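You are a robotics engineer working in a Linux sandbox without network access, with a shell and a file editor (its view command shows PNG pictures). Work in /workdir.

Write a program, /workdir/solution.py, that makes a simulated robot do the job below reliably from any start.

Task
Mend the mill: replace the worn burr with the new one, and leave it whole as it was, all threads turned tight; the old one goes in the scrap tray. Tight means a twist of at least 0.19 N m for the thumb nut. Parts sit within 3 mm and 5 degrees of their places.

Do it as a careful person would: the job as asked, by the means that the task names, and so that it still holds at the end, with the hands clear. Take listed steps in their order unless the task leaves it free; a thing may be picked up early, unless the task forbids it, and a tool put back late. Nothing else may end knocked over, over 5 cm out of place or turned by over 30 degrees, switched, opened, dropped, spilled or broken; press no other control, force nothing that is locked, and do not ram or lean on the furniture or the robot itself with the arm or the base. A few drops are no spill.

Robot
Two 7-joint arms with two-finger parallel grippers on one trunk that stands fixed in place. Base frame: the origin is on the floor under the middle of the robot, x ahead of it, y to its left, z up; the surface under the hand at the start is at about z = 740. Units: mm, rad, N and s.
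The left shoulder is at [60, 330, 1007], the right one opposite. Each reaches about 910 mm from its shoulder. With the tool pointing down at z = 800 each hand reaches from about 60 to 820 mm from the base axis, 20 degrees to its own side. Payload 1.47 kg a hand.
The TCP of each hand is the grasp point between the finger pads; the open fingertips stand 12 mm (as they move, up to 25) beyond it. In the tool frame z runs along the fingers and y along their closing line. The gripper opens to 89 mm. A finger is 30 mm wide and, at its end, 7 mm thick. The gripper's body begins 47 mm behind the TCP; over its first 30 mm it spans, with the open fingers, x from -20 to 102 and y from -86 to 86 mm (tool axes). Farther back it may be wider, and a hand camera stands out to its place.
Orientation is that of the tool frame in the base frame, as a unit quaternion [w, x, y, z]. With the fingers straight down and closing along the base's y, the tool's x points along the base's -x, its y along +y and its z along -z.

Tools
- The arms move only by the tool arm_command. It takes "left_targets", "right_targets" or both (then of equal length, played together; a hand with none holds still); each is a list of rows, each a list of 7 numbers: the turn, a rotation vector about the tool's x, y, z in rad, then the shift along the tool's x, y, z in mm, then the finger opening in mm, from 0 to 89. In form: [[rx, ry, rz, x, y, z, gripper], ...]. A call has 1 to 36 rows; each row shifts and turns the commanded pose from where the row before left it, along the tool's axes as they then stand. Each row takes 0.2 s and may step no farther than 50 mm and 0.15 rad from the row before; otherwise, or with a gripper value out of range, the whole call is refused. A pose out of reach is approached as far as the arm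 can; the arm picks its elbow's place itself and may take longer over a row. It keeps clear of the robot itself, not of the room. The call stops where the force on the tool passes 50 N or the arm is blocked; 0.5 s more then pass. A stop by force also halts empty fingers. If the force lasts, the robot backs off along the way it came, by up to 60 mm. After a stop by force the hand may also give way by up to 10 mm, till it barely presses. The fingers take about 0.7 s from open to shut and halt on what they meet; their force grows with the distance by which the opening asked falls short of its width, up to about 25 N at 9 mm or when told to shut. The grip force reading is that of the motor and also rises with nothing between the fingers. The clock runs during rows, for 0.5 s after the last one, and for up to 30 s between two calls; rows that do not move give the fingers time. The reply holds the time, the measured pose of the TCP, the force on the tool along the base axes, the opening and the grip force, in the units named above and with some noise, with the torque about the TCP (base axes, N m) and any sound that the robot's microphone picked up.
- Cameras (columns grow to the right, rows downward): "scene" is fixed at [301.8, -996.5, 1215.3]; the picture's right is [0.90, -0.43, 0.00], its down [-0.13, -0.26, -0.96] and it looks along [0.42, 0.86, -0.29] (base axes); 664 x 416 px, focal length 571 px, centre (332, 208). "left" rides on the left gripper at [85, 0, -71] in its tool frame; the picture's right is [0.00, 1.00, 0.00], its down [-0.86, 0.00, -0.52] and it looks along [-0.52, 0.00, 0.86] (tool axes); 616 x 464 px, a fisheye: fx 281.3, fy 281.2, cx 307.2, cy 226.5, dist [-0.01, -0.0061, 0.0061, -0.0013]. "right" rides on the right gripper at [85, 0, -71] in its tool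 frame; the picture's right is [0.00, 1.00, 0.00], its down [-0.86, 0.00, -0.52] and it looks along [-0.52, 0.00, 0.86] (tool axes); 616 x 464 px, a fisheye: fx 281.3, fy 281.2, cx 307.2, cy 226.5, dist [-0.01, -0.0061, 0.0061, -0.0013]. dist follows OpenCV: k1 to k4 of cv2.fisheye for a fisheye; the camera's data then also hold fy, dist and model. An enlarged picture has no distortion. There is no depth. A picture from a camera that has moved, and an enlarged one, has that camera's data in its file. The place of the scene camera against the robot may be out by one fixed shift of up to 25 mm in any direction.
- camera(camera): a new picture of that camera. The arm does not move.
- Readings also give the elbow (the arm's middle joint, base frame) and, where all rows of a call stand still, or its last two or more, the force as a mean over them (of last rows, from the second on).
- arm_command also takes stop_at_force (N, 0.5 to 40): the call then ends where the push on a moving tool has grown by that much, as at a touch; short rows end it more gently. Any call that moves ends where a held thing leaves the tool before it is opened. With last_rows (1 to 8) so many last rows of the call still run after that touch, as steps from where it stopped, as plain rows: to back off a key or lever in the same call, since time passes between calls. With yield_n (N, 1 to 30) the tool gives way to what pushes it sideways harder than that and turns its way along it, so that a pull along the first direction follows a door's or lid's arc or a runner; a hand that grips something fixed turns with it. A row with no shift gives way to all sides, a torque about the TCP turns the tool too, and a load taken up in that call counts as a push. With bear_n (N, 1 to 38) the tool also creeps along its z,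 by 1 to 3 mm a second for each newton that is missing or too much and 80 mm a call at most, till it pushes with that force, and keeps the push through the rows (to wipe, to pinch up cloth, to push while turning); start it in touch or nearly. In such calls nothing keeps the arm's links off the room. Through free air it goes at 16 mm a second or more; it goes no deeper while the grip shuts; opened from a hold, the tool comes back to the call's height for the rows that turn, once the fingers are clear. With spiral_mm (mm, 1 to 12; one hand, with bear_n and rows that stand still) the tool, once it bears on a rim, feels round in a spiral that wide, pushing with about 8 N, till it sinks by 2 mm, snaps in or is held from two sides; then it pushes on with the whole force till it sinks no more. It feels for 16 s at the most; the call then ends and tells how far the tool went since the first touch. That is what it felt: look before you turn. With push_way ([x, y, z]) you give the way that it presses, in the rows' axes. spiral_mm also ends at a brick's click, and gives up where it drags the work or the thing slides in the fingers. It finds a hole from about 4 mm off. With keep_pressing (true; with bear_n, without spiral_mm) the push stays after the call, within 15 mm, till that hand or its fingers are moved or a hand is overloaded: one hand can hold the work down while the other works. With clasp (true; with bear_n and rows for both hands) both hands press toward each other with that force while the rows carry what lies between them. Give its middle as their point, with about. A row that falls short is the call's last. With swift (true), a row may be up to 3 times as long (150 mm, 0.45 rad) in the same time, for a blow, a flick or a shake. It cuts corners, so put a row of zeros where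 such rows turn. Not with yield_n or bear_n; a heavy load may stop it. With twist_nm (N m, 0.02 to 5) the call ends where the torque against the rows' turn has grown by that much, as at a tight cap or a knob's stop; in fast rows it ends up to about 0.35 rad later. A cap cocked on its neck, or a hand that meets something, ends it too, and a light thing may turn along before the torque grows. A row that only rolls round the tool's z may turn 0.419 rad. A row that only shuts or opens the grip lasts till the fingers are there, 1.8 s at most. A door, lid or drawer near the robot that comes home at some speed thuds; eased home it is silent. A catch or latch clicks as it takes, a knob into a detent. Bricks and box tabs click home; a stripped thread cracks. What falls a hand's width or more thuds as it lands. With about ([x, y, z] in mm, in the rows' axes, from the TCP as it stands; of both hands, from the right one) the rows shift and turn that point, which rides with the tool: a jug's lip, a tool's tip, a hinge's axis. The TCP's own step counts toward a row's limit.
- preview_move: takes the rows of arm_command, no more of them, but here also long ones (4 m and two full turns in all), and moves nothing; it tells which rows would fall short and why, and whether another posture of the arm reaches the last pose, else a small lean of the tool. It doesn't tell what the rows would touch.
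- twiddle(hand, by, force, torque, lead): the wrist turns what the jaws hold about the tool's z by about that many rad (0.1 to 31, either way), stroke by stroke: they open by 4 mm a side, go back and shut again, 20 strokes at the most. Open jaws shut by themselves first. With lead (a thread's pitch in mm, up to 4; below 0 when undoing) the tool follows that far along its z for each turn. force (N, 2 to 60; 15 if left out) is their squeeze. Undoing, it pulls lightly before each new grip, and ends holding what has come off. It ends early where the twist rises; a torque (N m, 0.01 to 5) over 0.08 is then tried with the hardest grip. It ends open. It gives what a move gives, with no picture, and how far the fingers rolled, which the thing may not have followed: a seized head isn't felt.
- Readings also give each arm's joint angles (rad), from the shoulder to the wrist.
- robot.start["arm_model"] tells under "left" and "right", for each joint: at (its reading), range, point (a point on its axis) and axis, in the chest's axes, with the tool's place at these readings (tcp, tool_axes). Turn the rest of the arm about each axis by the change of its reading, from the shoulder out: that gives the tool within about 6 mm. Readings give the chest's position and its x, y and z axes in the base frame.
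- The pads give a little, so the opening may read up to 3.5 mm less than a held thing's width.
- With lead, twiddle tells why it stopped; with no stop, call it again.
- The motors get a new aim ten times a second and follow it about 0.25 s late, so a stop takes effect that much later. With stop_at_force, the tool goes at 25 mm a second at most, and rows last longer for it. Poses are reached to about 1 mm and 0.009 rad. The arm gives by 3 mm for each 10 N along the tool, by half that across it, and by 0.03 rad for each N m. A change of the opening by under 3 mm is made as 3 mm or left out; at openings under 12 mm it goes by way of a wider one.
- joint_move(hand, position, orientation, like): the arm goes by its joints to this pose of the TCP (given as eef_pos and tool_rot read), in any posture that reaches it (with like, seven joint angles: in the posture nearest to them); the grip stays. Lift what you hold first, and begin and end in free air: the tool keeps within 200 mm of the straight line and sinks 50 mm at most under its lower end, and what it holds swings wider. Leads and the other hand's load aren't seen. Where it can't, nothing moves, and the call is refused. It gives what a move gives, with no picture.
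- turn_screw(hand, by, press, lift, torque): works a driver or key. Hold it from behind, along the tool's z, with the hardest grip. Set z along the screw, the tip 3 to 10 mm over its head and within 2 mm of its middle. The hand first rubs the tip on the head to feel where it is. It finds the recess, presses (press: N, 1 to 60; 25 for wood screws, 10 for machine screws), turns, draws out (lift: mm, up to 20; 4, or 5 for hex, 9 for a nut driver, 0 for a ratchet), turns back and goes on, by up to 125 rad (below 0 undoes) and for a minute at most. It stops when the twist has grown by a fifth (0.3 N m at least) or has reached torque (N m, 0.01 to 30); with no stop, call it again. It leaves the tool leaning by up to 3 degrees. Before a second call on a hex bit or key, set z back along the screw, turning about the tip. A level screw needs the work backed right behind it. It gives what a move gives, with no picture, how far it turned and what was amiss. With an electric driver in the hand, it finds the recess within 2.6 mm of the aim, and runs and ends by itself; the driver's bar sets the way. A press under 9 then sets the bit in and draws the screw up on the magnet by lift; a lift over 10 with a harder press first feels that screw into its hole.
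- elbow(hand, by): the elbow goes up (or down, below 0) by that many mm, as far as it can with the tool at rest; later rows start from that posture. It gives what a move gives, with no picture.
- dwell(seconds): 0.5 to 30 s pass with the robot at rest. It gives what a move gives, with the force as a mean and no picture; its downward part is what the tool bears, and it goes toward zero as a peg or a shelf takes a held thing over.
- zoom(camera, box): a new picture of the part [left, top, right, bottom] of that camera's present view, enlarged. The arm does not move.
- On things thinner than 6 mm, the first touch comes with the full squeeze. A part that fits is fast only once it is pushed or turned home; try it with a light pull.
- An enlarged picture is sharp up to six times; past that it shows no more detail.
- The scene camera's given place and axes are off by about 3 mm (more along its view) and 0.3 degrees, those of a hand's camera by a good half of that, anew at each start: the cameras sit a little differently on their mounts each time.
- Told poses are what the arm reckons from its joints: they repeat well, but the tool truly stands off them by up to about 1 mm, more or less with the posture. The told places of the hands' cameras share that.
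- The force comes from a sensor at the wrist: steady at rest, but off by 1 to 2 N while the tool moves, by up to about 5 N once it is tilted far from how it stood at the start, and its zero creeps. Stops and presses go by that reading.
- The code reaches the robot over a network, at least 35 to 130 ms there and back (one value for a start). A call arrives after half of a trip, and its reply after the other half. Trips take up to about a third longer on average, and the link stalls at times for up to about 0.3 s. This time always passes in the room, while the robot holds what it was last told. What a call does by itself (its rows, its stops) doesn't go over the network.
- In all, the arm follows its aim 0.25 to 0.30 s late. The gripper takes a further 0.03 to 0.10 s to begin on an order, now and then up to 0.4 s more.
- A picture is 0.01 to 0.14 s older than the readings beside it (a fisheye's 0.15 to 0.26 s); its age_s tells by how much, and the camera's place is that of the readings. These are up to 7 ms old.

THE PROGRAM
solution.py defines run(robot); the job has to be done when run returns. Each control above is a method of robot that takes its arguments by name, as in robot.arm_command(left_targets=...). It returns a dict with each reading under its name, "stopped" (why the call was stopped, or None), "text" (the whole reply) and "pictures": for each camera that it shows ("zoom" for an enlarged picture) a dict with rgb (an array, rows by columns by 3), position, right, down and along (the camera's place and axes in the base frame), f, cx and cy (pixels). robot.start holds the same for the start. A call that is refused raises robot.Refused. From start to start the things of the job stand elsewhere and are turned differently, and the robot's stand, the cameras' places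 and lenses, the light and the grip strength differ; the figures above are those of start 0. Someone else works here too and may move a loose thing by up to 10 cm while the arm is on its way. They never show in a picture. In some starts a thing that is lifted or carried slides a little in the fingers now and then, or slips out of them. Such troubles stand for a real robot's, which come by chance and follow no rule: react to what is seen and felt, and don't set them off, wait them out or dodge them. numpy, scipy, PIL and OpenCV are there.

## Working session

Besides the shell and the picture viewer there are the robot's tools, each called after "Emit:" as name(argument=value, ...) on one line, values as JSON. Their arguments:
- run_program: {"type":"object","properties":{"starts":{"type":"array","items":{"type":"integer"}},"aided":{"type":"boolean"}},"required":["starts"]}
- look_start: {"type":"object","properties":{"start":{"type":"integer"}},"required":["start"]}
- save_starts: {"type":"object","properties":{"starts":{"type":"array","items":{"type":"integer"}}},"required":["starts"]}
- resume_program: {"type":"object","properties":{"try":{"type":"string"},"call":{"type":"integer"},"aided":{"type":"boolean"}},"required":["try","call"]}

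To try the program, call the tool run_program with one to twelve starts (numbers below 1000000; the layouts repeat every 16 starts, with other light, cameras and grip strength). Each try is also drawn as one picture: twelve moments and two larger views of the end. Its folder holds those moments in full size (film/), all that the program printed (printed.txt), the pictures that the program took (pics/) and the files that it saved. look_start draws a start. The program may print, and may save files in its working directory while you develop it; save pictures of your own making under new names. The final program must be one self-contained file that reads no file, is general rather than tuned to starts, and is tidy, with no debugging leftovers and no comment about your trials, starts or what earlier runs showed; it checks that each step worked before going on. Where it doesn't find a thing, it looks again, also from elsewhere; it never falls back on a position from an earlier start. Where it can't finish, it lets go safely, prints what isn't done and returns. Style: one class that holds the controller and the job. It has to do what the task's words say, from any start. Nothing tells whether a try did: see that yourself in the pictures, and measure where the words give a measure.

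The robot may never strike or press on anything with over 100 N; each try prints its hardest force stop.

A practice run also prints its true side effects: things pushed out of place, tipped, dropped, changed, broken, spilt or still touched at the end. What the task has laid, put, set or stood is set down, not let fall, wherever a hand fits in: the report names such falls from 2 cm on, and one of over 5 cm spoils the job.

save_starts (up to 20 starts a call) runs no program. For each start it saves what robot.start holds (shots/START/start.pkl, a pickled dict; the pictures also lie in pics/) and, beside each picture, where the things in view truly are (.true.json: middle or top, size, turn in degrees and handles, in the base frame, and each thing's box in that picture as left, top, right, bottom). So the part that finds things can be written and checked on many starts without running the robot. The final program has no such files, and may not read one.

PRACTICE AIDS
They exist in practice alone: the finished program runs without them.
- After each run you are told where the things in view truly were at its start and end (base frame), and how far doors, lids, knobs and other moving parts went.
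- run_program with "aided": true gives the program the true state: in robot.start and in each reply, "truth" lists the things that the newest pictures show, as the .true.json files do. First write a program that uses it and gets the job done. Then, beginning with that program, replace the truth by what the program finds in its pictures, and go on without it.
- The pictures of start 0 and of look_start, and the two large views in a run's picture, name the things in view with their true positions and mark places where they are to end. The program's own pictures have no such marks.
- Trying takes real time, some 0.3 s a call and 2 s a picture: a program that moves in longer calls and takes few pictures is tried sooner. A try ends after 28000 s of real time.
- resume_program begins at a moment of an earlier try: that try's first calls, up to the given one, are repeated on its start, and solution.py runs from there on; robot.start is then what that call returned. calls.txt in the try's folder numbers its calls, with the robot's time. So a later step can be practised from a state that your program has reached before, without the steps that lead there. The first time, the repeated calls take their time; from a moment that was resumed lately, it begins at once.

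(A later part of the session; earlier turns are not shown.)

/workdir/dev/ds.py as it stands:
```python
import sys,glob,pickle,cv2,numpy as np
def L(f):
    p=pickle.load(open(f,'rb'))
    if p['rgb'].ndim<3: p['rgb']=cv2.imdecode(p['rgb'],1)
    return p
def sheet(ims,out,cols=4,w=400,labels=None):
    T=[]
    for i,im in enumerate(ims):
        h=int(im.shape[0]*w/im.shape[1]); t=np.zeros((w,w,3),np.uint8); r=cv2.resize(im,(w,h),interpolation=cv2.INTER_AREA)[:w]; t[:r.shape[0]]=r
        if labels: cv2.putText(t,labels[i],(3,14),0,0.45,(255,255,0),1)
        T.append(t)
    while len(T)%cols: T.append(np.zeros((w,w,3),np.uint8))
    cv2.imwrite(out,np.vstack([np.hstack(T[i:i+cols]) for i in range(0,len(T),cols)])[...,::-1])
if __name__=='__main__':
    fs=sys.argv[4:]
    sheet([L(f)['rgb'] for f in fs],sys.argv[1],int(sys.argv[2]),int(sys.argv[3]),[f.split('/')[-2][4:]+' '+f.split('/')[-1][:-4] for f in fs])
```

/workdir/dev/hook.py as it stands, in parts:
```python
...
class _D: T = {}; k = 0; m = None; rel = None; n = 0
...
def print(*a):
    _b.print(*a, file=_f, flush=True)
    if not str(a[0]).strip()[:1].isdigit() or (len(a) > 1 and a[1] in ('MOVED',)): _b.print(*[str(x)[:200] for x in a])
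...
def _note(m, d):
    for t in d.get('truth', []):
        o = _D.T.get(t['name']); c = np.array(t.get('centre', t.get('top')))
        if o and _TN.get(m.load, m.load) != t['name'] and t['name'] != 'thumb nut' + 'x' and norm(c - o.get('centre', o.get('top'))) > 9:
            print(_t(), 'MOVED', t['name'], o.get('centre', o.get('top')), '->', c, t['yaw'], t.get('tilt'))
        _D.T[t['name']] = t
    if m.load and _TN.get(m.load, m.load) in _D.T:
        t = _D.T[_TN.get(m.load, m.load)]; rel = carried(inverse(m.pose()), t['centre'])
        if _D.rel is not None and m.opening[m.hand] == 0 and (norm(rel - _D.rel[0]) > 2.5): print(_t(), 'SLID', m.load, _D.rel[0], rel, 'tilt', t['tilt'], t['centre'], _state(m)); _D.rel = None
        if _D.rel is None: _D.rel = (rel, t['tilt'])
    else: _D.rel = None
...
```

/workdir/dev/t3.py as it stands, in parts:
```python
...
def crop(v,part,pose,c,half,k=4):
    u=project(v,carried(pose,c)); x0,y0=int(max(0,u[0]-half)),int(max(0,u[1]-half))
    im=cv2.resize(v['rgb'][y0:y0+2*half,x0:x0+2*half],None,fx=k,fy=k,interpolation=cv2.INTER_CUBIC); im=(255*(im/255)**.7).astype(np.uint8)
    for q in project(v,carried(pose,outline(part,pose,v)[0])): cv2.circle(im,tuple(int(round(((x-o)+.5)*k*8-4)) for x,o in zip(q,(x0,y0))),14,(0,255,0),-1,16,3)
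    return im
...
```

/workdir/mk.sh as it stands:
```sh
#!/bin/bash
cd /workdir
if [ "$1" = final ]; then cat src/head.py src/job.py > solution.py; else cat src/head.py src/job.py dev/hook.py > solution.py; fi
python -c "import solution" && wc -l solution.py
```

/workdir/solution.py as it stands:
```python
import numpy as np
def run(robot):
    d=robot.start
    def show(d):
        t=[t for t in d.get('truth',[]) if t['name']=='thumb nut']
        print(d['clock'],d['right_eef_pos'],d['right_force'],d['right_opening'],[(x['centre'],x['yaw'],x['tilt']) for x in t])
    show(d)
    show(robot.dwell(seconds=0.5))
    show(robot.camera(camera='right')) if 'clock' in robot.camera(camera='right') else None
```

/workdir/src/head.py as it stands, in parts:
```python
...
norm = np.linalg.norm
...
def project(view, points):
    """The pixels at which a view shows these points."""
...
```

Emit:
resume_program(try="016_start6", call=80, aided=true)

```text
start 6: the program ran to its end; ended at 142 s after 2 calls; force stops 0; side effects: ml nut is still touched; picture: runs/020_start6/film.png
truly, at the start (base frame, mm): new burr middle [443.0, -148.0, 763.0], turned -129.0 degrees; brass hopper middle [630.0, -60.0, 839.0], turned -90.0 degrees; mill crank middle [630.0, -103.0, 902.0], turned -90.0 degrees; thumb nut middle [630.0, -60.0, 905.0], turned -90.0 degrees; worn burr middle [630.0, -60.0, 828.0], turned -90.0 degrees; scrap top [628.0, 373.0, 744.0], turned -125.0 degrees
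truly, at the end (base frame, mm): new burr middle [443.0, -148.0, 763.0], turned -129.0 degrees; brass hopper middle [630.0, -60.0, 839.0], turned -90.0 degrees; mill crank middle [630.0, -104.0, 899.0], turned -90.0 degrees; thumb nut middle [499.0, 48.0, 929.0], turned -67.0 degrees; worn burr middle [630.0, -60.0, 828.0], turned -90.0 degrees; scrap top [628.0, 373.0, 744.0], turned -125.0 degrees; scrap tray middle [628.0, 373.0, 752.0], turned -125.0 degrees
141.1 [499.8, 49.2, 947.7] [0.3, 0.0, -0.5] 24.1 [([500.0, 47.0, 930.0], -67.0, 0)]
142.2 [499.2, 49.6, 947.8] [0.3, 0.0, -0.4] 24.1 [([499.0, 48.0, 929.0], -67.0, 0)]
```

```bash
cd /workdir/dev; python -c "
from ds import *
np.set_printoptions(precision=2,suppress=True)
for f in ['16','17']:
    v=L(glob.glob('../runs/016_start6/%s_*pkl'%f)[0]); print(v['truth']['thumb nut']); print(v['tool'][:3,3], v['guess'][:3,3], v['opening'])
"; ls ../runs/016_start6/pics | sed -n 150,200p | tr '\n' ' '
```

```text
{'name': 'thumb nut', 'centre': [499.0, 44.0, 767.0], 'size': [26.0, 26.0, 17.0], 'yaw': -59.0, 'tilt': 45, 'foot_top_z': [749.0, 785.0]}
[499.3  49.7 791.2] [498.51  50.14 764.6 ] 24.1
{'name': 'thumb nut', 'centre': [500.0, 44.0, 768.0], 'size': [26.0, 26.0, 17.0], 'yaw': -59.0, 'tilt': 45, 'foot_top_z': [749.0, 786.0]}
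[499.7  49.8 791.9] [499.74  49.84 765.1 ] 24.1
```

```bash
cd /workdir
python - <<'E'
s=open('dev/hook.py').read()
s=s.replace("(norm(rel - _D.rel[0]) > 2.5): print","(norm(rel - _D.rel[0]) > 3.5 or abs(t['tilt'] - _D.rel[1]) > 8): print")
open('dev/hook.py','w').write(s)
E
./mk.sh
```

```text
894 solution.py
```

Emit:
run_program(starts=[15,16,17,18,19,20,21,22,23,24,25,26], aided=true)

```text
start 15: the program ran to its end; ended at 474 s after 291 calls; force stops 0; side effects: none; picture: runs/021_start15/film.png
truly, at the start (base frame, mm): new burr middle [615.0, -215.0, 763.0], turned -98.0 degrees; brass hopper middle [630.0, -10.0, 839.0], turned -90.0 degrees; mill crank middle [630.0, -53.0, 902.0], turned -90.0 degrees; thumb nut middle [630.0, -10.0, 905.0], turned -90.0 degrees; worn burr middle [630.0, -10.0, 828.0], turned -90.0 degrees; scrap top [441.0, 332.0, 744.0], turned -76.0 degrees
truly, at the end (base frame, mm): new burr middle [630.0, -10.0, 828.0], turned -96.0 degrees; brass hopper middle [630.0, -10.0, 839.0], turned -86.0 degrees; mill crank middle [630.0, -53.0, 902.0], turned -91.0 degrees; thumb nut middle [630.0, -10.0, 905.0], turned -70.0 degrees; worn burr middle [444.0, 325.0, 767.0], turned -90.0 degrees; scrap top [441.0, 332.0, 744.0], turned -76.0 degrees; scrap tray middle [441.0, 332.0, 752.0], turned -76.0 degrees
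The mill is mended.

start 16: the program ran to its end; ended at 477 s after 290 calls; force stops 0; side effects: none; picture: runs/021_start16/film.png
truly, at the start (base frame, mm): new burr middle [655.0, -271.0, 763.0], turned -21.0 degrees; brass hopper middle [680.0, -110.0, 839.0], turned -90.0 degrees; mill crank middle [680.0, -153.0, 902.0], turned -90.0 degrees; thumb nut middle [680.0, -110.0, 905.0], turned -90.0 degrees; worn burr middle [680.0, -110.0, 828.0], turned -90.0 degrees; scrap top [583.0, 268.0, 744.0], turned -121.0 degrees
truly, at the end (base frame, mm): new burr middle [680.0, -110.0, 828.0], turned -19.0 degrees; brass hopper middle [681.0, -111.0, 839.0], turned -88.0 degrees; mill crank middle [680.0, -153.0, 902.0], turned -90.0 degrees; thumb nut middle [680.0, -110.0, 905.0], turned -34.0 degrees; worn burr middle [585.0, 267.0, 767.0], turned -90.0 degrees; scrap top [583.0, 268.0, 744.0], turned -121.0 degrees; scrap tray middle [583.0, 268.0, 752.0], turned -121.0 degrees
The mill is mended.

start 17: the program ran to its end; ended at 208 s after 139 calls; force stops 0; side effects: none; picture: runs/021_start17/film.png
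truly, at the start (base frame, mm): new burr middle [709.0, -311.0, 763.0], turned 55.0 degrees; brass hopper middle [630.0, -110.0, 839.0], turned -90.0 degrees; mill crank middle [630.0, -153.0, 902.0], turned -90.0 degrees; thumb nut middle [630.0, -110.0, 905.0], turned -90.0 degrees; worn burr middle [630.0, -110.0, 828.0], turned -90.0 degrees; scrap top [536.0, 254.0, 744.0], turned -85.0 degrees; scrap tray middle [536.0, 254.0, 752.0], turned -85.0 degrees
truly, at the end (base frame, mm): new burr middle [709.0, -311.0, 763.0], turned 55.0 degrees; brass hopper middle [630.0, -110.0, 839.0], turned -90.0 degrees; mill crank middle [630.0, -154.0, 899.0], turned -90.0 degrees; thumb nut middle [508.0, 104.0, 752.0], turned 3.0 degrees; worn burr middle [630.0, -110.0, 828.0], turned -90.0 degrees; scrap top [536.0, 254.0, 744.0], turned -85.0 degrees; scrap tray middle [536.0, 254.0, 752.0], turned -85.0 degrees
Trying again: the thumb nut is not in the fingers.
 140.9 MOVED thumb nut [630.0, -110.0, 911.0] -> [ 629. -109.  920.] 24.0 0
Trying again: the thumb nut is not in the fingers.
Stopped: the thumb nut is nowhere to be seen. Not done: take off the thumb nut, take off the crank, take off the hopper, take off the worn burr, put the worn burr in the scrap tray, fit the new burr,

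start 18: the program ran to its end; ended at 178 s after 124 calls; force stops 0; side effects: none; picture: runs/021_start18/film.png
truly, at the start (base frame, mm): new burr middle [736.0, -70.0, 763.0], turned -176.0 degrees; brass hopper middle [630.0, -10.0, 839.0], turned -90.0 degrees; mill crank middle [630.0, -53.0, 902.0], turned -90.0 degrees; thumb nut middle [630.0, -10.0, 905.0], turned -90.0 degrees; worn burr middle [630.0, -10.0, 828.0], turned -90.0 degrees; scrap top [476.0, 399.0, 744.0], turned -76.0 degrees; scrap tray middle [476.0, 399.0, 752.0], turned -76.0 degrees
truly, at the end (base frame, mm): new burr middle [736.0, -70.0, 763.0], turned -176.0 degrees; brass hopper middle [630.0, -10.0, 839.0], turned -90.0 degrees; mill crank middle [630.0, -54.0, 899.0], turned -90.0 degrees; thumb nut middle [251.0, 162.0, 752.0], turned -118.0 degrees; scrap top [476.0, 399.0, 744.0], turned -76.0 degrees; scrap tray middle [476.0, 399.0, 752.0], turned -76.0 degrees
Trying again: the thumb nut is not in the fingers.
 124.9 MOVED thumb nut [234.0, 123.0, 755.0] -> [251. 162. 752.] -118.0 90
Stopped: the thumb nut is nowhere to be seen. Not done: take off the thumb nut, take off the crank, take off the hopper, take off the worn burr, put the worn burr in the scrap tray, fit the new burr,

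start 19: the program ran to its end; ended at 212 s after 143 calls; force stops 0; side effects: none; picture: runs/021_start19/film.png
truly, at the start (base frame, mm): new burr middle [534.0, -170.0, 763.0], turned 54.0 degrees; brass hopper middle [630.0, -60.0, 839.0], turned -90.0 degrees; mill crank middle [630.0, -103.0, 902.0], turned -90.0 degrees; thumb nut middle [630.0, -60.0, 905.0], turned -90.0 degrees; worn burr middle [630.0, -60.0, 828.0], turned -90.0 degrees; scrap top [622.0, 381.0, 744.0], turned -87.0 degrees
truly, at the end (base frame, mm): new burr middle [534.0, -170.0, 763.0], turned 54.0 degrees; brass hopper middle [630.0, -60.0, 839.0], turned -90.0 degrees; mill crank middle [685.0, -225.0, 753.0], turned -2.0 degrees; thumb nut middle [501.0, 48.0, 748.0], turned -68.0 degrees; worn burr middle [630.0, -60.0, 828.0], turned -90.0 degrees; scrap top [622.0, 381.0, 744.0], turned -87.0 degrees; scrap tray middle [622.0, 381.0, 752.0], turned -87.0 degrees; leaflet middle [865.0, -378.0, 873.0], turned -97.0 degrees
Trying again: the crank is not in the fingers.
Stopped: the crank is nowhere to be seen. Not done: take off the crank, take off the hopper, take off the worn burr, put the worn burr in the scrap tray, fit the new burr, fit the hopper, fit the cran

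start 20: the program ran to its end; ended at 184 s after 125 calls; force stops 0; side effects: none; picture: runs/021_start20/film.png
truly, at the start (base frame, mm): new burr middle [667.0, -224.0, 763.0], turned 15.0 degrees; brass hopper middle [630.0, -10.0, 839.0], turned -90.0 degrees; mill crank middle [630.0, -53.0, 902.0], turned -90.0 degrees; thumb nut middle [630.0, -10.0, 905.0], turned -90.0 degrees; worn burr middle [630.0, -10.0, 828.0], turned -90.0 degrees; scrap top [562.0, 376.0, 744.0], turned -68.0 degrees
truly, at the end (base frame, mm): new burr middle [667.0, -224.0, 763.0], turned 15.0 degrees; brass hopper middle [630.0, -10.0, 839.0], turned -90.0 degrees; mill crank middle [630.0, -54.0, 899.0], turned -90.0 degrees; thumb nut middle [335.0, 103.0, 752.0], turned 48.0 degrees; scrap top [562.0, 376.0, 744.0], turned -68.0 degrees; scrap tray middle [562.0, 376.0, 752.0], turned -68.0 degrees; leaflet middle [873.0, -258.0, 873.0], turned -96.0 degrees
Trying again: the thumb nut is not in the fingers.
 126.8 MOVED thumb nut [321.0, 83.0, 773.0] -> [335. 103. 752.] 48.0 90
Stopped: the thumb nut is nowhere to be seen. Not done: take off the thumb nut, take off the crank, take off the hopper, take off the worn burr, put the worn burr in the scrap tray, fit the new burr,

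start 21: the program ran to its end; ended at 513 s after 314 calls; force stops 0; side effects: none; picture: runs/021_start21/film.png
truly, at the start (base frame, mm): new burr middle [749.0, -268.0, 763.0], turned 0.0 degrees; brass hopper middle [630.0, -60.0, 839.0], turned -90.0 degrees; mill crank middle [630.0, -103.0, 902.0], turned -90.0 degrees; thumb nut middle [630.0, -60.0, 905.0], turned -90.0 degrees; worn burr middle [630.0, -60.0, 828.0], turned -90.0 degrees; scrap top [596.0, 276.0, 744.0], turned -113.0 degrees
truly, at the end (base frame, mm): new burr middle [630.0, -60.0, 828.0], turned 91.0 degrees; brass hopper middle [630.0, -60.0, 839.0], turned -93.0 degrees; mill crank middle [629.0, -103.0, 902.0], turned -91.0 degrees; thumb nut middle [630.0, -60.0, 905.0], turned -66.0 degrees; worn burr middle [597.0, 278.0, 767.0], turned -90.0 degrees; scrap top [596.0, 276.0, 744.0], turned -113.0 degrees; scrap tray middle [596.0, 276.0, 752.0], turned -113.0 degrees
 272.8 MOVED new burr [749.0, -268.0, 763.0] -> [ 791. -310.  763.] -3.0 0
 273.9 MOVED new burr [791.0, -310.0, 763.0] -> [ 814. -333.  763.] 0.0 0
Trying again: the new burr is not where it was.
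The mill is mended.

start 22: the program ran to its end; ended at 510 s after 315 calls; force stops 0; side effects: none; picture: runs/021_start22/film.png
truly, at the start (base frame, mm): new burr middle [443.0, -148.0, 763.0], turned -129.0 degrees; brass hopper middle [630.0, -60.0, 839.0], turned -90.0 degrees; mill crank middle [630.0, -103.0, 902.0], turned -90.0 degrees; thumb nut middle [630.0, -60.0, 905.0], turned -90.0 degrees; worn burr middle [630.0, -60.0, 828.0], turned -90.0 degrees; scrap top [628.0, 373.0, 744.0], turned -125.0 degrees
truly, at the end (base frame, mm): new burr middle [630.0, -61.0, 828.0], turned -126.0 degrees; brass hopper middle [631.0, -61.0, 839.0], turned -87.0 degrees; mill crank middle [630.0, -103.0, 902.0], turned -90.0 degrees; thumb nut middle [630.0, -60.0, 905.0], turned -74.0 degrees; worn burr middle [626.0, 367.0, 767.0], turned -90.0 degrees; scrap top [628.0, 373.0, 744.0], turned -125.0 degrees; scrap tray middle [628.0, 373.0, 752.0], turned -125.0 degrees; leaflet middle [827.0, -311.0, 873.0], turned -84.0 degrees
 315.6 MOVED brass hopper [377.0, 25.0, 770.0] -> [328.  91. 770.] -88.0 0
Trying again: the hopper is not where it was.
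The mill is mended.

start 23: the program ran to its end; ended at 513 s after 310 calls; force stops 0; side effects: none; picture: runs/021_start23/film.png
truly, at the start (base frame, mm): new burr middle [607.0, -302.0, 763.0], turned -10.0 degrees; brass hopper middle [630.0, -110.0, 839.0], turned -90.0 degrees; mill crank middle [630.0, -153.0, 902.0], turned -90.0 degrees; thumb nut middle [630.0, -110.0, 905.0], turned -90.0 degrees; worn burr middle [630.0, -110.0, 828.0], turned -90.0 degrees; scrap top [619.0, 211.0, 744.0], turned -101.0 degrees; scrap tray middle [619.0, 211.0, 752.0], turned -101.0 degrees
truly, at the end (base frame, mm): new burr middle [630.0, -110.0, 828.0], turned -15.0 degrees; brass hopper middle [630.0, -111.0, 839.0], turned -93.0 degrees; mill crank middle [630.0, -153.0, 902.0], turned -91.0 degrees; thumb nut middle [630.0, -110.0, 905.0], turned -34.0 degrees; worn burr middle [615.0, 211.0, 767.0], turned -90.0 degrees; scrap top [619.0, 211.0, 744.0], turned -101.0 degrees; scrap tray middle [619.0, 211.0, 752.0], turned -101.0 degrees; leaflet middle [833.0, -307.0, 873.0], turned -85.0 degrees
Trying again: the crank is not in the fingers.
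The mill is mended.

start 24: the program ran to its end; ended at 527 s after 308 calls; force stops 0; side effects: none; picture: runs/021_start24/film.png
truly, at the start (base frame, mm): new burr middle [591.0, -83.0, 763.0], turned 66.0 degrees; brass hopper middle [630.0, 40.0, 839.0], turned -90.0 degrees; mill crank middle [630.0, -3.0, 902.0], turned -90.0 degrees; thumb nut middle [630.0, 40.0, 905.0], turned -90.0 degrees; worn burr middle [630.0, 40.0, 828.0], turned -90.0 degrees; scrap top [431.0, 402.0, 744.0], turned -85.0 degrees; scrap tray middle [431.0, 402.0, 752.0], turned -85.0 degrees
truly, at the end (base frame, mm): new burr middle [630.0, 40.0, 828.0], turned 65.0 degrees; brass hopper middle [629.0, 40.0, 839.0], turned -91.0 degrees; mill crank middle [629.0, -3.0, 902.0], turned -91.0 degrees; thumb nut middle [630.0, 40.0, 905.0], turned -69.0 degrees; worn burr middle [440.0, 400.0, 767.0], turned -85.0 degrees; scrap top [431.0, 402.0, 744.0], turned -85.0 degrees; scrap tray middle [431.0, 402.0, 752.0], turned -85.0 degrees; leaflet middle [856.0, -214.0, 873.0], turned -76.0 degrees
 250.1 MOVED worn burr [325.0, 26.0, 763.0] -> [293. -64. 763.] -84.0 0
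Trying again: the worn burr is not in the fingers.
The mill is mended.

start 25: the program ran to its end; ended at 572 s after 361 calls; force stops 0; side effects: none; picture: runs/021_start25/film.png
truly, at the start (base frame, mm): new burr middle [821.0, -169.0, 763.0], turned -142.0 degrees; brass hopper middle [680.0, -160.0, 839.0], turned -90.0 degrees; mill crank middle [680.0, -203.0, 902.0], turned -90.0 degrees; thumb nut middle [680.0, -160.0, 905.0], turned -90.0 degrees; worn burr middle [680.0, -160.0, 828.0], turned -90.0 degrees; scrap top [522.0, 212.0, 744.0], turned -84.0 degrees; scrap tray middle [522.0, 212.0, 752.0], turned -84.0 degrees
truly, at the end (base frame, mm): new burr middle [680.0, -160.0, 828.0], turned -90.0 degrees; brass hopper middle [680.0, -160.0, 839.0], turned -90.0 degrees; mill crank middle [669.0, -202.0, 902.0], turned -105.0 degrees; thumb nut middle [680.0, -160.0, 905.0], turned -24.0 degrees; worn burr middle [523.0, 210.0, 767.0], turned -90.0 degrees; scrap top [522.0, 212.0, 744.0], turned -84.0 degrees; scrap tray middle [522.0, 212.0, 752.0], turned -84.0 degrees; leaflet middle [889.0, -519.0, 873.0], turned -79.0 degrees
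 468.5 MOVED mill crank [680.0, -204.0, 899.0] -> [ 667. -202.  902.] -107.0 1
The mill is mended.

start 26: the program ran to its end; ended at 529 s after 319 calls; force stops 0; side effects: none; picture: runs/021_start26/film.png
truly, at the start (base frame, mm): new burr middle [582.0, -264.0, 763.0], turned -148.0 degrees; brass hopper middle [630.0, -10.0, 839.0], turned -90.0 degrees; mill crank middle [630.0, -53.0, 902.0], turned -90.0 degrees; thumb nut middle [630.0, -10.0, 905.0], turned -90.0 degrees; worn burr middle [630.0, -10.0, 828.0], turned -90.0 degrees; scrap top [573.0, 317.0, 744.0], turned -138.0 degrees
truly, at the end (base frame, mm): new burr middle [630.0, -11.0, 828.0], turned -149.0 degrees; brass hopper middle [631.0, -11.0, 839.0], turned -88.0 degrees; mill crank middle [630.0, -53.0, 902.0], turned -90.0 degrees; thumb nut middle [630.0, -10.0, 905.0], turned -80.0 degrees; worn burr middle [576.0, 316.0, 767.0], turned -90.0 degrees; scrap top [573.0, 317.0, 744.0], turned -138.0 degrees; scrap tray middle [573.0, 317.0, 752.0], turned -138.0 degrees; leaflet middle [891.0, -369.0, 873.0], turned -103.0 degrees
Trying again: the thumb nut is not in the fingers.
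 268.2 MOVED worn burr [377.0, 75.0, 763.0] -> [457.  96. 763.] -96.0 0
Trying again: the worn burr is not in the fingers.
The mill is mended.
```

```bash
cd /workdir/runs && for s in 17 18 19 20 23 24 25 26; do echo == $s; grep -B1 "SLID\|MOVED\|Trying\|STOP" 021_start$s/log.txt | grep -v "^--" | sed 's/ q \[.*//; s/; the commanded pose is now the measured one//; s/  */ /g' | cut -c1-190 | head -14; done
```

```text
== 17
 47.6 10 find thumb nut span 0 score 0.66 at [ 628.9 -109.9 898.1] d [ 0.5 -0.1 1.1] [ 0. 0. -1.6] err [-1.1 0.1 1.1] yaw -90.0 tilt 0
 118.7 STOP stopped in row 3 (right hand): the held thing left the tool r p [ 629.1 -109.6 950.5] tw 2.00 F [ 0.1 0.2 -0.4] T -0.02 o 0.0
Trying again: the thumb nut is not in the fingers.
 131.3 11 find thumb nut span 0 score 0.72 at [ 628.9 -109.9 903.8] d [ 0.3 -0.4 6.8] [ 0. 0. -0.9] err [-1.1 0.1 0.8] yaw 15.0 tilt 0
 140.9 MOVED thumb nut [630.0, -110.0, 911.0] -> [ 629. -109. 920.] 24.0 0
 142.9 TOOK thumb nut r p [ 628.9 -109.3 950.6] tw 2.00 F [ 0.1 0.3 -0.4] T -0.02 o 24.0
 147.5 SLID thumb nut [ 0.2 0.3 17.6] [103.8 8.4 39.2] tilt 90 [507.0, 104.0, 752.0] r p [499.1 0.2 791.2] tw 0.93 F [-0.1 -0.2 0.2] T 0.0 o 0.0
 147.5 STOP stopped in row 7 (right hand): the held thing left the tool r p [499.1 0.2 791.2] tw 0.93 F [-0.1 -0.2 0.2] T 0.0 o 0.0
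Trying again: the thumb nut is not in the fingers.
== 18
 120.4 TOOK thumb nut r p [630.4 -11.3 951. ] tw 2.01 F [ 0.1 0.1 -0.5] T -0.02 o 24.1
 123.1 SLID thumb nut [-0.9 -0.2 18. ] [ 3.3 0.1 35.3] tilt 1 [500.0, 103.0, 912.0] r p [499.9 99.8 947.3] tw 0.80 F [0.2 0.1 0. ] T -0.02 o 23.1
 123.9 SLID thumb nut [ 3.3 0.1 35.3] [ 23.3 -266.1 186.4] tilt 101 [234.0, 123.0, 755.0] r p [500.1 99.9 941.5] tw 0.80 F [0.1 0. 0. ] T -0.02 o 0.0
 123.9 TEXT heard: thud
 123.9 STOP stopped in row 1 (right hand): the held thing left the tool r p [500.1 99.9 941.5] tw 0.80 F [0.1 0. 0. ] T -0.02 o 0.0
Trying again: the thumb nut is not in the fingers.
 124.9 MOVED thumb nut [234.0, 123.0, 755.0] -> [251. 162. 752.] -118.0 90
== 19
 146.1 TOOK crank r p [629.5 -58.8 950.3] tw 1.13 F [-0.1 0. -0.8] T 0.0 o 24.0
 148.6 SLID crank [-46.2 -0.9 15.2] [ 17.6 59.6 193.9] tilt 78 [685.0, -225.0, 753.0] r p [ 625.2 -243. 946.8] tw 1.42 F [-0.1 -0.1 -0.3] T 0.0 o 0.0
 148.6 TEXT heard: thud
 148.6 STOP stopped in row 5 (right hand): the held thing left the tool r p [ 625.2 -243. 946.8] tw 1.42 F [-0.1 -0.1 -0.3] T 0.0 o 0.0
Trying again: the crank is not in the fingers.
== 20
 123.5 TOOK thumb nut r p [631.1 -8.7 950.4] tw 2.00 F [-0.1 -0.3 -0.9] T -0.02 o 24.0
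 125.8 SLID thumb nut [ 1.9 0.7 18.4] [ 107.2 -205.6 176. ] tilt 101 [321.0, 83.0, 773.0] r p [551.2 56.8 949.2] tw 1.27 F [ 0. -0.3 -0.1] T 0.01 o 0.0
 125.8 TEXT heard: thud
 125.8 STOP stopped in row 5 (right hand): the held thing left the tool r p [551.2 56.8 949.2] tw 1.27 F [ 0. -0.3 -0.1] T 0.01 o 0.0
Trying again: the thumb nut is not in the fingers.
 126.8 MOVED thumb nut [321.0, 83.0, 773.0] -> [335. 103. 752.] 48.0 90
== 23
 241.3 TOOK worn burr l p [451.6 98.4 815.3] tw -1.03 F [ 0.2 -0.2 -2.1] T 0.0 o 20.8
 244.1 SLID worn burr [-0.6 0.5 36.3] [-1.3 -0. 42. ] tilt 0 [616.0, 213.0, 822.0] l p [615.7 211.8 864. ] tw -1.36 F [ 0.3 -0.3 -1.9] T 0.0 o 20.8
 300.5 TEXT the right tool went since the first touch: [-0.3, 0.4, -1.4]
 300.5 STOP stopped in row 3 (right hand): it sank and bears again, or is held from two sides r p [ 630.4 -108.2 862.8] tw 1.25 F [-0.5 -0.4 0.6] T 0.01 o 20.8
 358.3 TOOK crank r p [ 474.3 -173.2 781.5] tw 1.21 F [ 0.3 -0.1 0.1] T -0.01 o 23.5
 358.8 SLID crank [-42.8 -0.3 22.4] [-42.7 -0.7 29.4] tilt 0 [474.0, -216.0, 759.0] r p [ 474.5 -173.3 788.5] tw 1.21 F [ 0.1 -0.3 0.3] T 0.0 o 0.0
 358.8 STOP stopped in row 1 (right hand): the held thing left the tool r p [ 474.5 -173.3 788.5] tw 1.21 F [ 0.1 -0.3 0.3] T 0.0 o 0.0
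Trying again: the crank is not in the fingers.
 391.6 TEXT the right tool went since the first touch: [-0.7, 0.7, -0.3]
 391.6 STOP stopped in row 3 (right hand): it sank and bears again, or is held from two sides r p [ 629.2 -109.7 908.7] tw 1.20 F [ 0.7 -0.2 -0.4] T 0.01 o 23.9
 423.4 TEXT the right tool went since the first touch: [-0.5, -0.5, -4.8]
 423.4 STOP stopped in row 3 (right hand): it sank and bears again, or is held from two sides r p [ 629.9 -109.6 929.6] tw 1.21 F [1. 0. 0.9] T -0.01 o 23.9
== 24
 245.8 24 find worn burr span 12 score 0.91 at [325.2 25. 740. ] d [0.3 0.2 0. ] [0. 0. 0.] err [ 0.2 -1. 0. ] yaw -90.0 tilt 0
 250.1 MOVED worn burr [325.0, 26.0, 763.0] -> [293. -64. 763.] -84.0 0
Trying again: the worn burr is not in the fingers.
 281.1 28 inspect_hold worn burr span 9 score 0.90 at [440.9 402.9 801.1] d [ 2.5 -0.7 -3.1] [ 0. 0.6 -0. ] err [ 0.9 0.9 -3.9] yaw -84.0 tilt 0
 286.6 LOWER worn burr [440. 400. 744.] left -4.1 NOSTOP l p [439.7 397.3 803. ] tw -1.75 F [ 0.9 -0.1 0. ] T 0.01 o 21.1
 397.1 TEXT the right tool went since the first touch: [-0.8, -0.6, -0.1]
 397.1 STOP stopped in row 3 (right hand): it sank and bears again, or is held from two sides r p [628.6 40.2 909.3] tw 1.01 F [0.3 0.2 0. ] T 0.0 o 24.1
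 431.9 TEXT the right tool went since the first touch: [-0.4, -0.2, -4.9]
 431.9 STOP stopped in row 3 (right hand): it sank and bears again, or is held from two sides r p [629.3 39.9 929. ] tw 0.99 F [-1. -0.2 0.4] T 0.02 o 24.1
== 25
 327.6 40 inspect_hold hopper span 8 score 0.82 at [ 680.7 -162.6 923.3] d [ 0.5 1.7 -1. ] [-0.1 0.6 -0. ] err [-0.3 -0.6 0.3] yaw -90.0 tilt 1
 335.3 LOWER hopper [ 680.1 -161.4 809. ] left -0.7 NOSTOP r p [ 687.3 -203.5 869.5] tw -0.02 F [-0.4 -0.4 0.5] T -0.08 o 7.2
 359.6 45 inspect_hold crank span 9 score 0.87 at [ 680.3 -162.6 923.4] d [ 2. -0.4 -0. ] [ 0. -1.1 0.1] err [-0.7 -1.6 -0.6] yaw -90.0 tilt 0
 363.5 LOWER crank [ 680.1 -161.4 883. ] left -0.8 NOSTOP r p [ 680.4 -159.9 909.2] tw 1.30 F [-1.9 -0.5 2.8] T -0.01 o 24.0
 405.0 TEXT the right tool went since the first touch: [-0.2, 0.0, -1.4]
 418.9 SLID thumb nut [ 1.7 0.2 18.2] [-1.8 0.5 14.6] tilt 0 [680.0, -160.0, 910.0] r p [ 680.2 -161.9 924.6] tw -2.00 F [7.4 1. 0.3] T 0.02 o 24.0
 468.5 MOVED mill crank [680.0, -204.0, 899.0] -> [ 667. -202. 902.] -107.0 1
 483.4 ON r p [ 678.9 -158.6 921. ] tw 1.92 F [-0.5 -0.1 1.3] T 0.01 o 24.0
 488.3 SLID thumb nut [-1.8 0.5 14.6] [ 1.3 -0.3 17.6] tilt 0 [680.0, -160.0, 906.0] r p [ 679.9 -161.4 923.6] tw 1.00 F [-0.4 0.5 0.2] T -0.02 o 24.8
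== 26
 49.1 10 find thumb nut span 0 score 0.79 at [629.2 -10.3 896.6] d [-0.3 -0. -0.4] [0. 0. 0.6] err [-0.8 -0.3 -0.4] yaw -90.0 tilt 0
 123.3 STOP stopped in row 3 (right hand): the held thing left the tool r p [628.9 -10.3 950.6] tw 2.00 F [-0.1 -0.2 -0.1] T 0.0 o 0.0
Trying again: the thumb nut is not in the fingers.
 238.3 TOOK worn burr r p [629. -10.7 982.6] tw 1.06 F [ 0.1 -0.6 -2. ] T 0.0 o 20.8
 241.1 SLID worn burr [ 0.6 -0. 37.6] [-0.2 -0.4 41.2] tilt 1 [374.0, 74.0, 939.0] r p [374.6 74.4 980.2] tw 0.66 F [ 0.1 -0.1 -2.3] T 0.01 o 20.8
 264.0 25 find worn burr span 12 score 0.81 at [376.3 73.8 740. ] d [-0.5 -1.2 0. ] [0. 0. 0.] err [-0.7 -1.2 0. ] yaw -90.0 tilt 0
 268.2 MOVED worn burr [377.0, 75.0, 763.0] -> [457. 96. 763.] -96.0 0
Trying again: the worn burr is not in the fingers.
 287.8 TOOK worn burr l p [456.5 94.3 814.9] tw -1.03 F [-0.7 0.7 -2.5] T -0.02 o 21.1
 290.6 SLID worn burr [-1.7 0.4 36.9] [-1.8 0.3 42.4] tilt 0 [574.0, 317.0, 821.0] l p [574.4 315.2 863.4] tw -1.54 F [-0.6 0.1 -2.6] T -0.01 o 20.8
 323.2 34 inspect_hold new burr span 9 score 0.78 at [628.3 -11.4 923.4] d [ 0.5 -1.3 -0.2] [-0. 0.6 -0. ] err [-0.7 -0.4 -0.6] yaw -148.0 tilt 0
 332.0 LOWER new burr [629.2 -10.6 805. ] left -0.4 NOSTOP r p [630.6 -10.7 865.3] tw 1.06 F [-0.8 1.7 1.1] T 0.0 o 22.0
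 408.2 TEXT the right tool went since the first touch: [-0.1, 0.9, -1.3]
 408.2 STOP stopped in row 3 (right hand): it sank and bears again, or is held from two sides r p [630.3 -8.8 908.2] tw 1.06 F [-0.1 -0.4 -0.3] T 0.0 o 23.9
```

```bash
cd /workdir/runs && sed -n '/^ 3[89][0-9]\./,$p' 021_start25/log.txt | sed 's/ q \[.*//; s/; the commanded pose is now the measured one//; s/  */ /g' | cut -c1-230; grep -h "CAL\|LOWER.*\(805\|883\|903\)" 021_start2[3-6]/log.txt | sed 's/ q \[[^]]*\]//; s/  */ /g' | cut -c1-200
```

```text
 380.1 TOOK thumb nut r p [550.8 -49.7 782.2] tw 1.05 F [-0.1 0.3 -0.6] T 0.01 o 24.0
 384.6 50 inspect_hold thumb nut span 9 score 0.72 at [ 679.8 -160.8 923.4] d [-0.3 -0.5 0.6] [0. 0.5 7.5] err [-0.2 -0.8 0.4] yaw -22.0 tilt 0
 387.7 LOWER thumb nut [ 680.1 -161.4 903. ] left 4.2 stop r p [ 681. -161.9 933.9] tw 1.31 F [-0.4 0.6 -0.3] T 0.0 o 24.0
 405.0 TEXT the right tool went since the first touch: [-0.2, 0.0, -1.4]
 418.9 SLID thumb nut [ 1.7 0.2 18.2] [-1.8 0.5 14.6] tilt 0 [680.0, -160.0, 910.0] r p [ 680.2 -161.9 924.6] tw -2.00 F [7.4 1. 0.3] T 0.02 o 24.0
 468.5 MOVED mill crank [680.0, -204.0, 899.0] -> [ 667. -202. 902.] -107.0 1
 483.4 ON r p [ 678.9 -158.6 921. ] tw 1.92 F [-0.5 -0.1 1.3] T 0.01 o 24.0
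 488.3 SLID thumb nut [-1.8 0.5 14.6] [ 1.3 -0.3 17.6] tilt 0 [680.0, -160.0, 906.0] r p [ 679.9 -161.4 923.6] tw 1.00 F [-0.4 0.5 0.2] T -0.02 o 24.8
 565.7 TIGHT r p [ 679.6 -161.2 923.5] tw 0.47 F [-2.2 0.3 0.2] T 0.28 o 24.0
 569.3 51 find thumb nut span 0 score 0.89 at [ 680. -161.4 897. ] d [ 0.1 -0. -0. ] [ 0. 0. -14.5] err [ 0. -1.4 -0. ] yaw -24.0 tilt 0
The mill is mended.
 571.9 END calls 294 {'new burr': ([680.0, -160.0, 828.0], -90.0, 0), 'brass hopper': ([680.0, -160.0, 839.0], -90.0, 0), 'mill crank': ([669.0, -202.0, 902.0], -105.0, 0), 'thumb nut': ([680.0, -160.0, 905.0], -24.0, 0), 'worn bu
 34.6 CAL [ 0.2 -1.4 3.1] [-3.2 0.4 0.5] mill 631.18 -109.50
 282.5 LOWER new burr [ 631.2 -109.5 805. ] left 37.7 stop r p [ 630.3 -108.8 902.3] tw 1.20 F [ 0. -0.3 -2.2] T -0.01 o 21.6 err [ 1.2 0.5 -38. ] yaw -11.0 tilt 1
 384.8 LOWER crank [ 631.2 -109.5 883. ] left 11.0 stop r p [ 630.1 -110.4 920.6] tw 1.21 F [-0.2 -0.5 -0.9] T 0.01 o 23.9 err [ 1.2 1.5 -7. ] yaw -90.0 tilt 3
 417.6 LOWER thumb nut [ 631.2 -109.5 903. ] left 4.7 stop r p [ 630.5 -109.2 934.4] tw 1.20 F [-2.1 -0.9 -0.6] T 0.0 o 23.9 err [ 0.2 0.5 -5. ] yaw -22.0 tilt 0
 38.0 CAL [ 0.4 -0.5 0.2] [1.1 2.2 1.4] mill 630.36 40.07
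 322.8 LOWER new burr [630.4 40.1 805. ] left 0.1 stop r p [629.3 36.7 864.1] tw 1.00 F [-0.7 0.2 -2.2] T 0.0 o 21.4 err [0.4 0.1 0. ] yaw 65.0 tilt 0
 390.8 LOWER crank [630.4 40.1 883. ] left 10.6 stop r p [629.5 41. 920.8] tw 1.00 F [-0.5 -0.4 -1. ] T 0.0 o 24.1 err [ 0.4 0.1 -10. ] yaw -90.0 tilt 1
 426.3 LOWER thumb nut [630.4 40.1 903. ] left 3.2 stop r p [629.7 40.4 933.1] tw 0.99 F [-3.6 -0.6 -1.1] T 0.01 o 24.1 err [-0.6 0.1 -4. ] yaw -67.0 tilt 0
 34.3 CAL [ 0.3 0.3 -0.6] [-3. 1.1 0.1] mill 680.08 -161.39
 300.6 LOWER new burr [ 680.1 -161.4 805. ] left -0.8 stop r p [ 680.4 -170.9 862.9] tw 1.32 F [-0.5 0.1 -1.4] T -0.07 o 20.8 err [ 0.1 -1.4 0. ] yaw -90.0 tilt 0
 363.5 LOWER crank [ 680.1 -161.4 883. ] left -0.8 NOSTOP r p [ 680.4 -159.9 909.2] tw 1.30 F [-1.9 -0.5 2.8] T -0.01 o 24.0 err [ 0.1 -1.4 2. ] yaw -90.0 tilt 1
 387.7 LOWER thumb nut [ 680.1 -161.4 903. ] left 4.2 stop r p [ 681. -161.9 933.9] tw 1.31 F [-0.4 0.6 -0.3] T 0.0 o 24.0 err [-0.9 -1.4 -4. ] yaw -22.0 tilt 0
 34.5 CAL [-1. -1.4 1.6] [-3.4 2.2 -4.2] mill 629.17 -10.61
 332.0 LOWER new burr [629.2 -10.6 805. ] left -0.4 NOSTOP r p [630.6 -10.7 865.3] tw 1.06 F [-0.8 1.7 1.1] T 0.0 o 22.0 err [-0.8 0.4 0. ] yaw -149.0 tilt 0
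 399.9 LOWER crank [629.2 -10.6 883. ] left 10.8 stop r p [630.4 -9.7 921.3] tw 1.06 F [ 0.3 -1.4 0.5] T -0.01 o 23.9 err [ -0.8 -0.6 -11. ] yaw -90.0 tilt 1
 435.5 LOWER thumb nut [629.2 -10.6 903. ] left -0.7 stop r p [630.1 -10.6 929.6] tw 1.05 F [0.1 0.4 0.3] T 0.0 o 23.9 err [-0.8 -0.6 0. ] yaw -70.0 tilt 0
```

View /workdir/runs/021_start18/film.png

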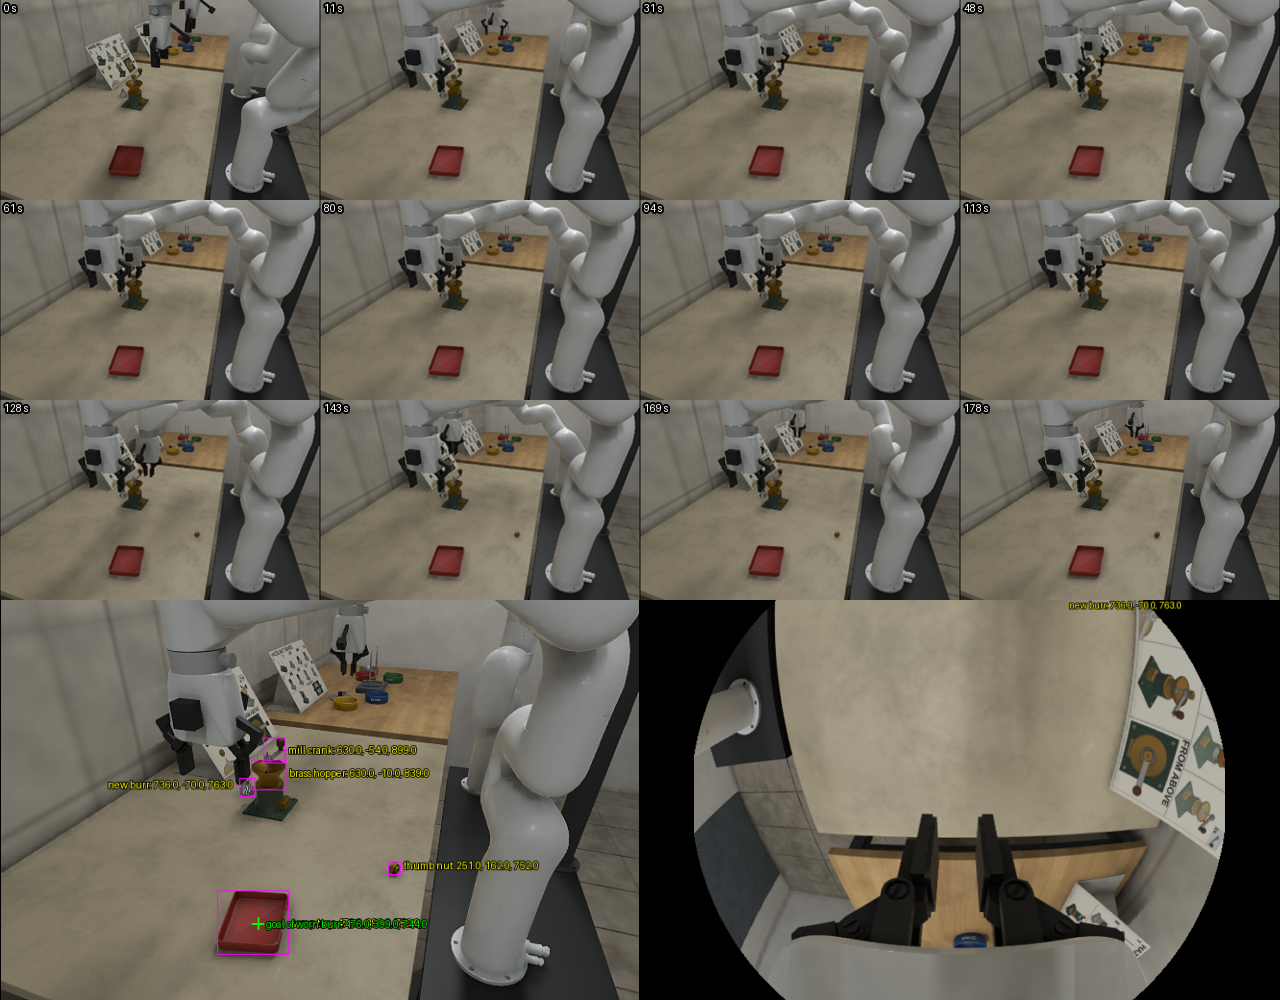

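```bash
cd /workdir/dev; cat > crop.py <<'E'
# crop saved views round the true place of the searched part: crop.py out runs...
from ds import *
sys.path.insert(0,'../src'); from head import *
TN={'crank':'mill crank','hopper':'brass hopper'}
ims=[];lab=[]
for r in sys.argv[2:]:
    n=0
    for f in sorted(glob.glob('../runs/%s/*_find_*.pkl'%r)):
        v=L(f); t=v['truth'].get(TN.get(v['name'],v['name']))
        if not t or t.get('tilt',0)<20 or v['span'][0]<20: continue
        u=project(v,np.array(t['centre'],float))
        if not(40<u[0]<576 and 40<u[1]<576): continue
        h=70 if v['name']!='crank' else 120
        ims.append(cv2.getRectSubPix(v['rgb'],(2*h,2*h),tuple(map(float,u)))); lab.append(r[4:]+' '+f.split('/')[-1][:2]+' %d'%t['tilt']); n+=1
        if n==4: break
sheet([cv2.resize(i,(360,360),interpolation=cv2.INTER_CUBIC) for i in ims],sys.argv[1],5,360,lab)
E
python crop.py ../pics/s1.png 021_start17 021_start18 021_start19 021_start20 016_start6; grep -h "LOWER.*\(805\|809\|883\|903\)" ../runs/0[12]*/log.txt | sed 's/.*LOWER \([a-z ]*\) \[.*left \([-0-9.]*\).*/\1 \2/' | sort | awk '{k=$1; a[k]=a[k]" "$NF} END{for(k in a) print k,a[k]}'; grep -h "first touch" ../runs/0[12]*/log.txt | sed 's/.*touch://' | tr '\n' ' '
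```

```text
new  -0.0 -0.1 -0.1 -0.2 -0.2 -0.4 -0.4 -0.5 -0.6 -0.6 -0.8 -0.9 -0.9 0.0 0.0 0.1 0.1 0.2 0.3 106.3 37.7
hopper  -0.0 -0.1 -0.1 -0.2 -0.3 -0.3 -0.4 -0.7 -0.7 -0.9 0.1 0.1 0.2 0.2 0.2 0.4 0.4 0.6 0.6 0.9
thumb  -0.1 -0.1 -0.1 -0.3 -0.3 -0.4 -0.5 -0.6 -0.7 -0.7 -0.7 -1.0 0.1 0.2 3.2 3.4 3.8 4.0 4.2 4.7
worn  -2.4 -3.1 0.9
crank  -0.2 -0.3 -0.3 -0.4 -0.4 -0.6 -0.8 -1.1 0.1 0.3 0.8 10.6 10.8 10.9 11.0 11.3 11.5 11.7 23.5 24.8
 [-0.1, -2.8, -26.0]  [-0.9, -0.5, -0.1]  [-0.1, 0.1, -1.4]  [-0.1, 0.0, -0.3]  [-0.7, -0.4, -0.3]  [-0.3, -2.4, -26.1]  [-0.8, -0.5, -0.1]  [-0.4, 1.1, -80.1]  [-0.4, -0.1, -11.9]  [-0.2, 0.2, -0.5]  [-0.3, 0.4, -1.4]  [-0.7, 0.7, -0.3]  [-0.5, -0.5, -4.8]  [-0.8, -0.6, -0.1]  [-0.4, -0.2, -4.9]  [-0.2, 0.0, -1.4]  [-0.1, 0.9, -1.3] 
```

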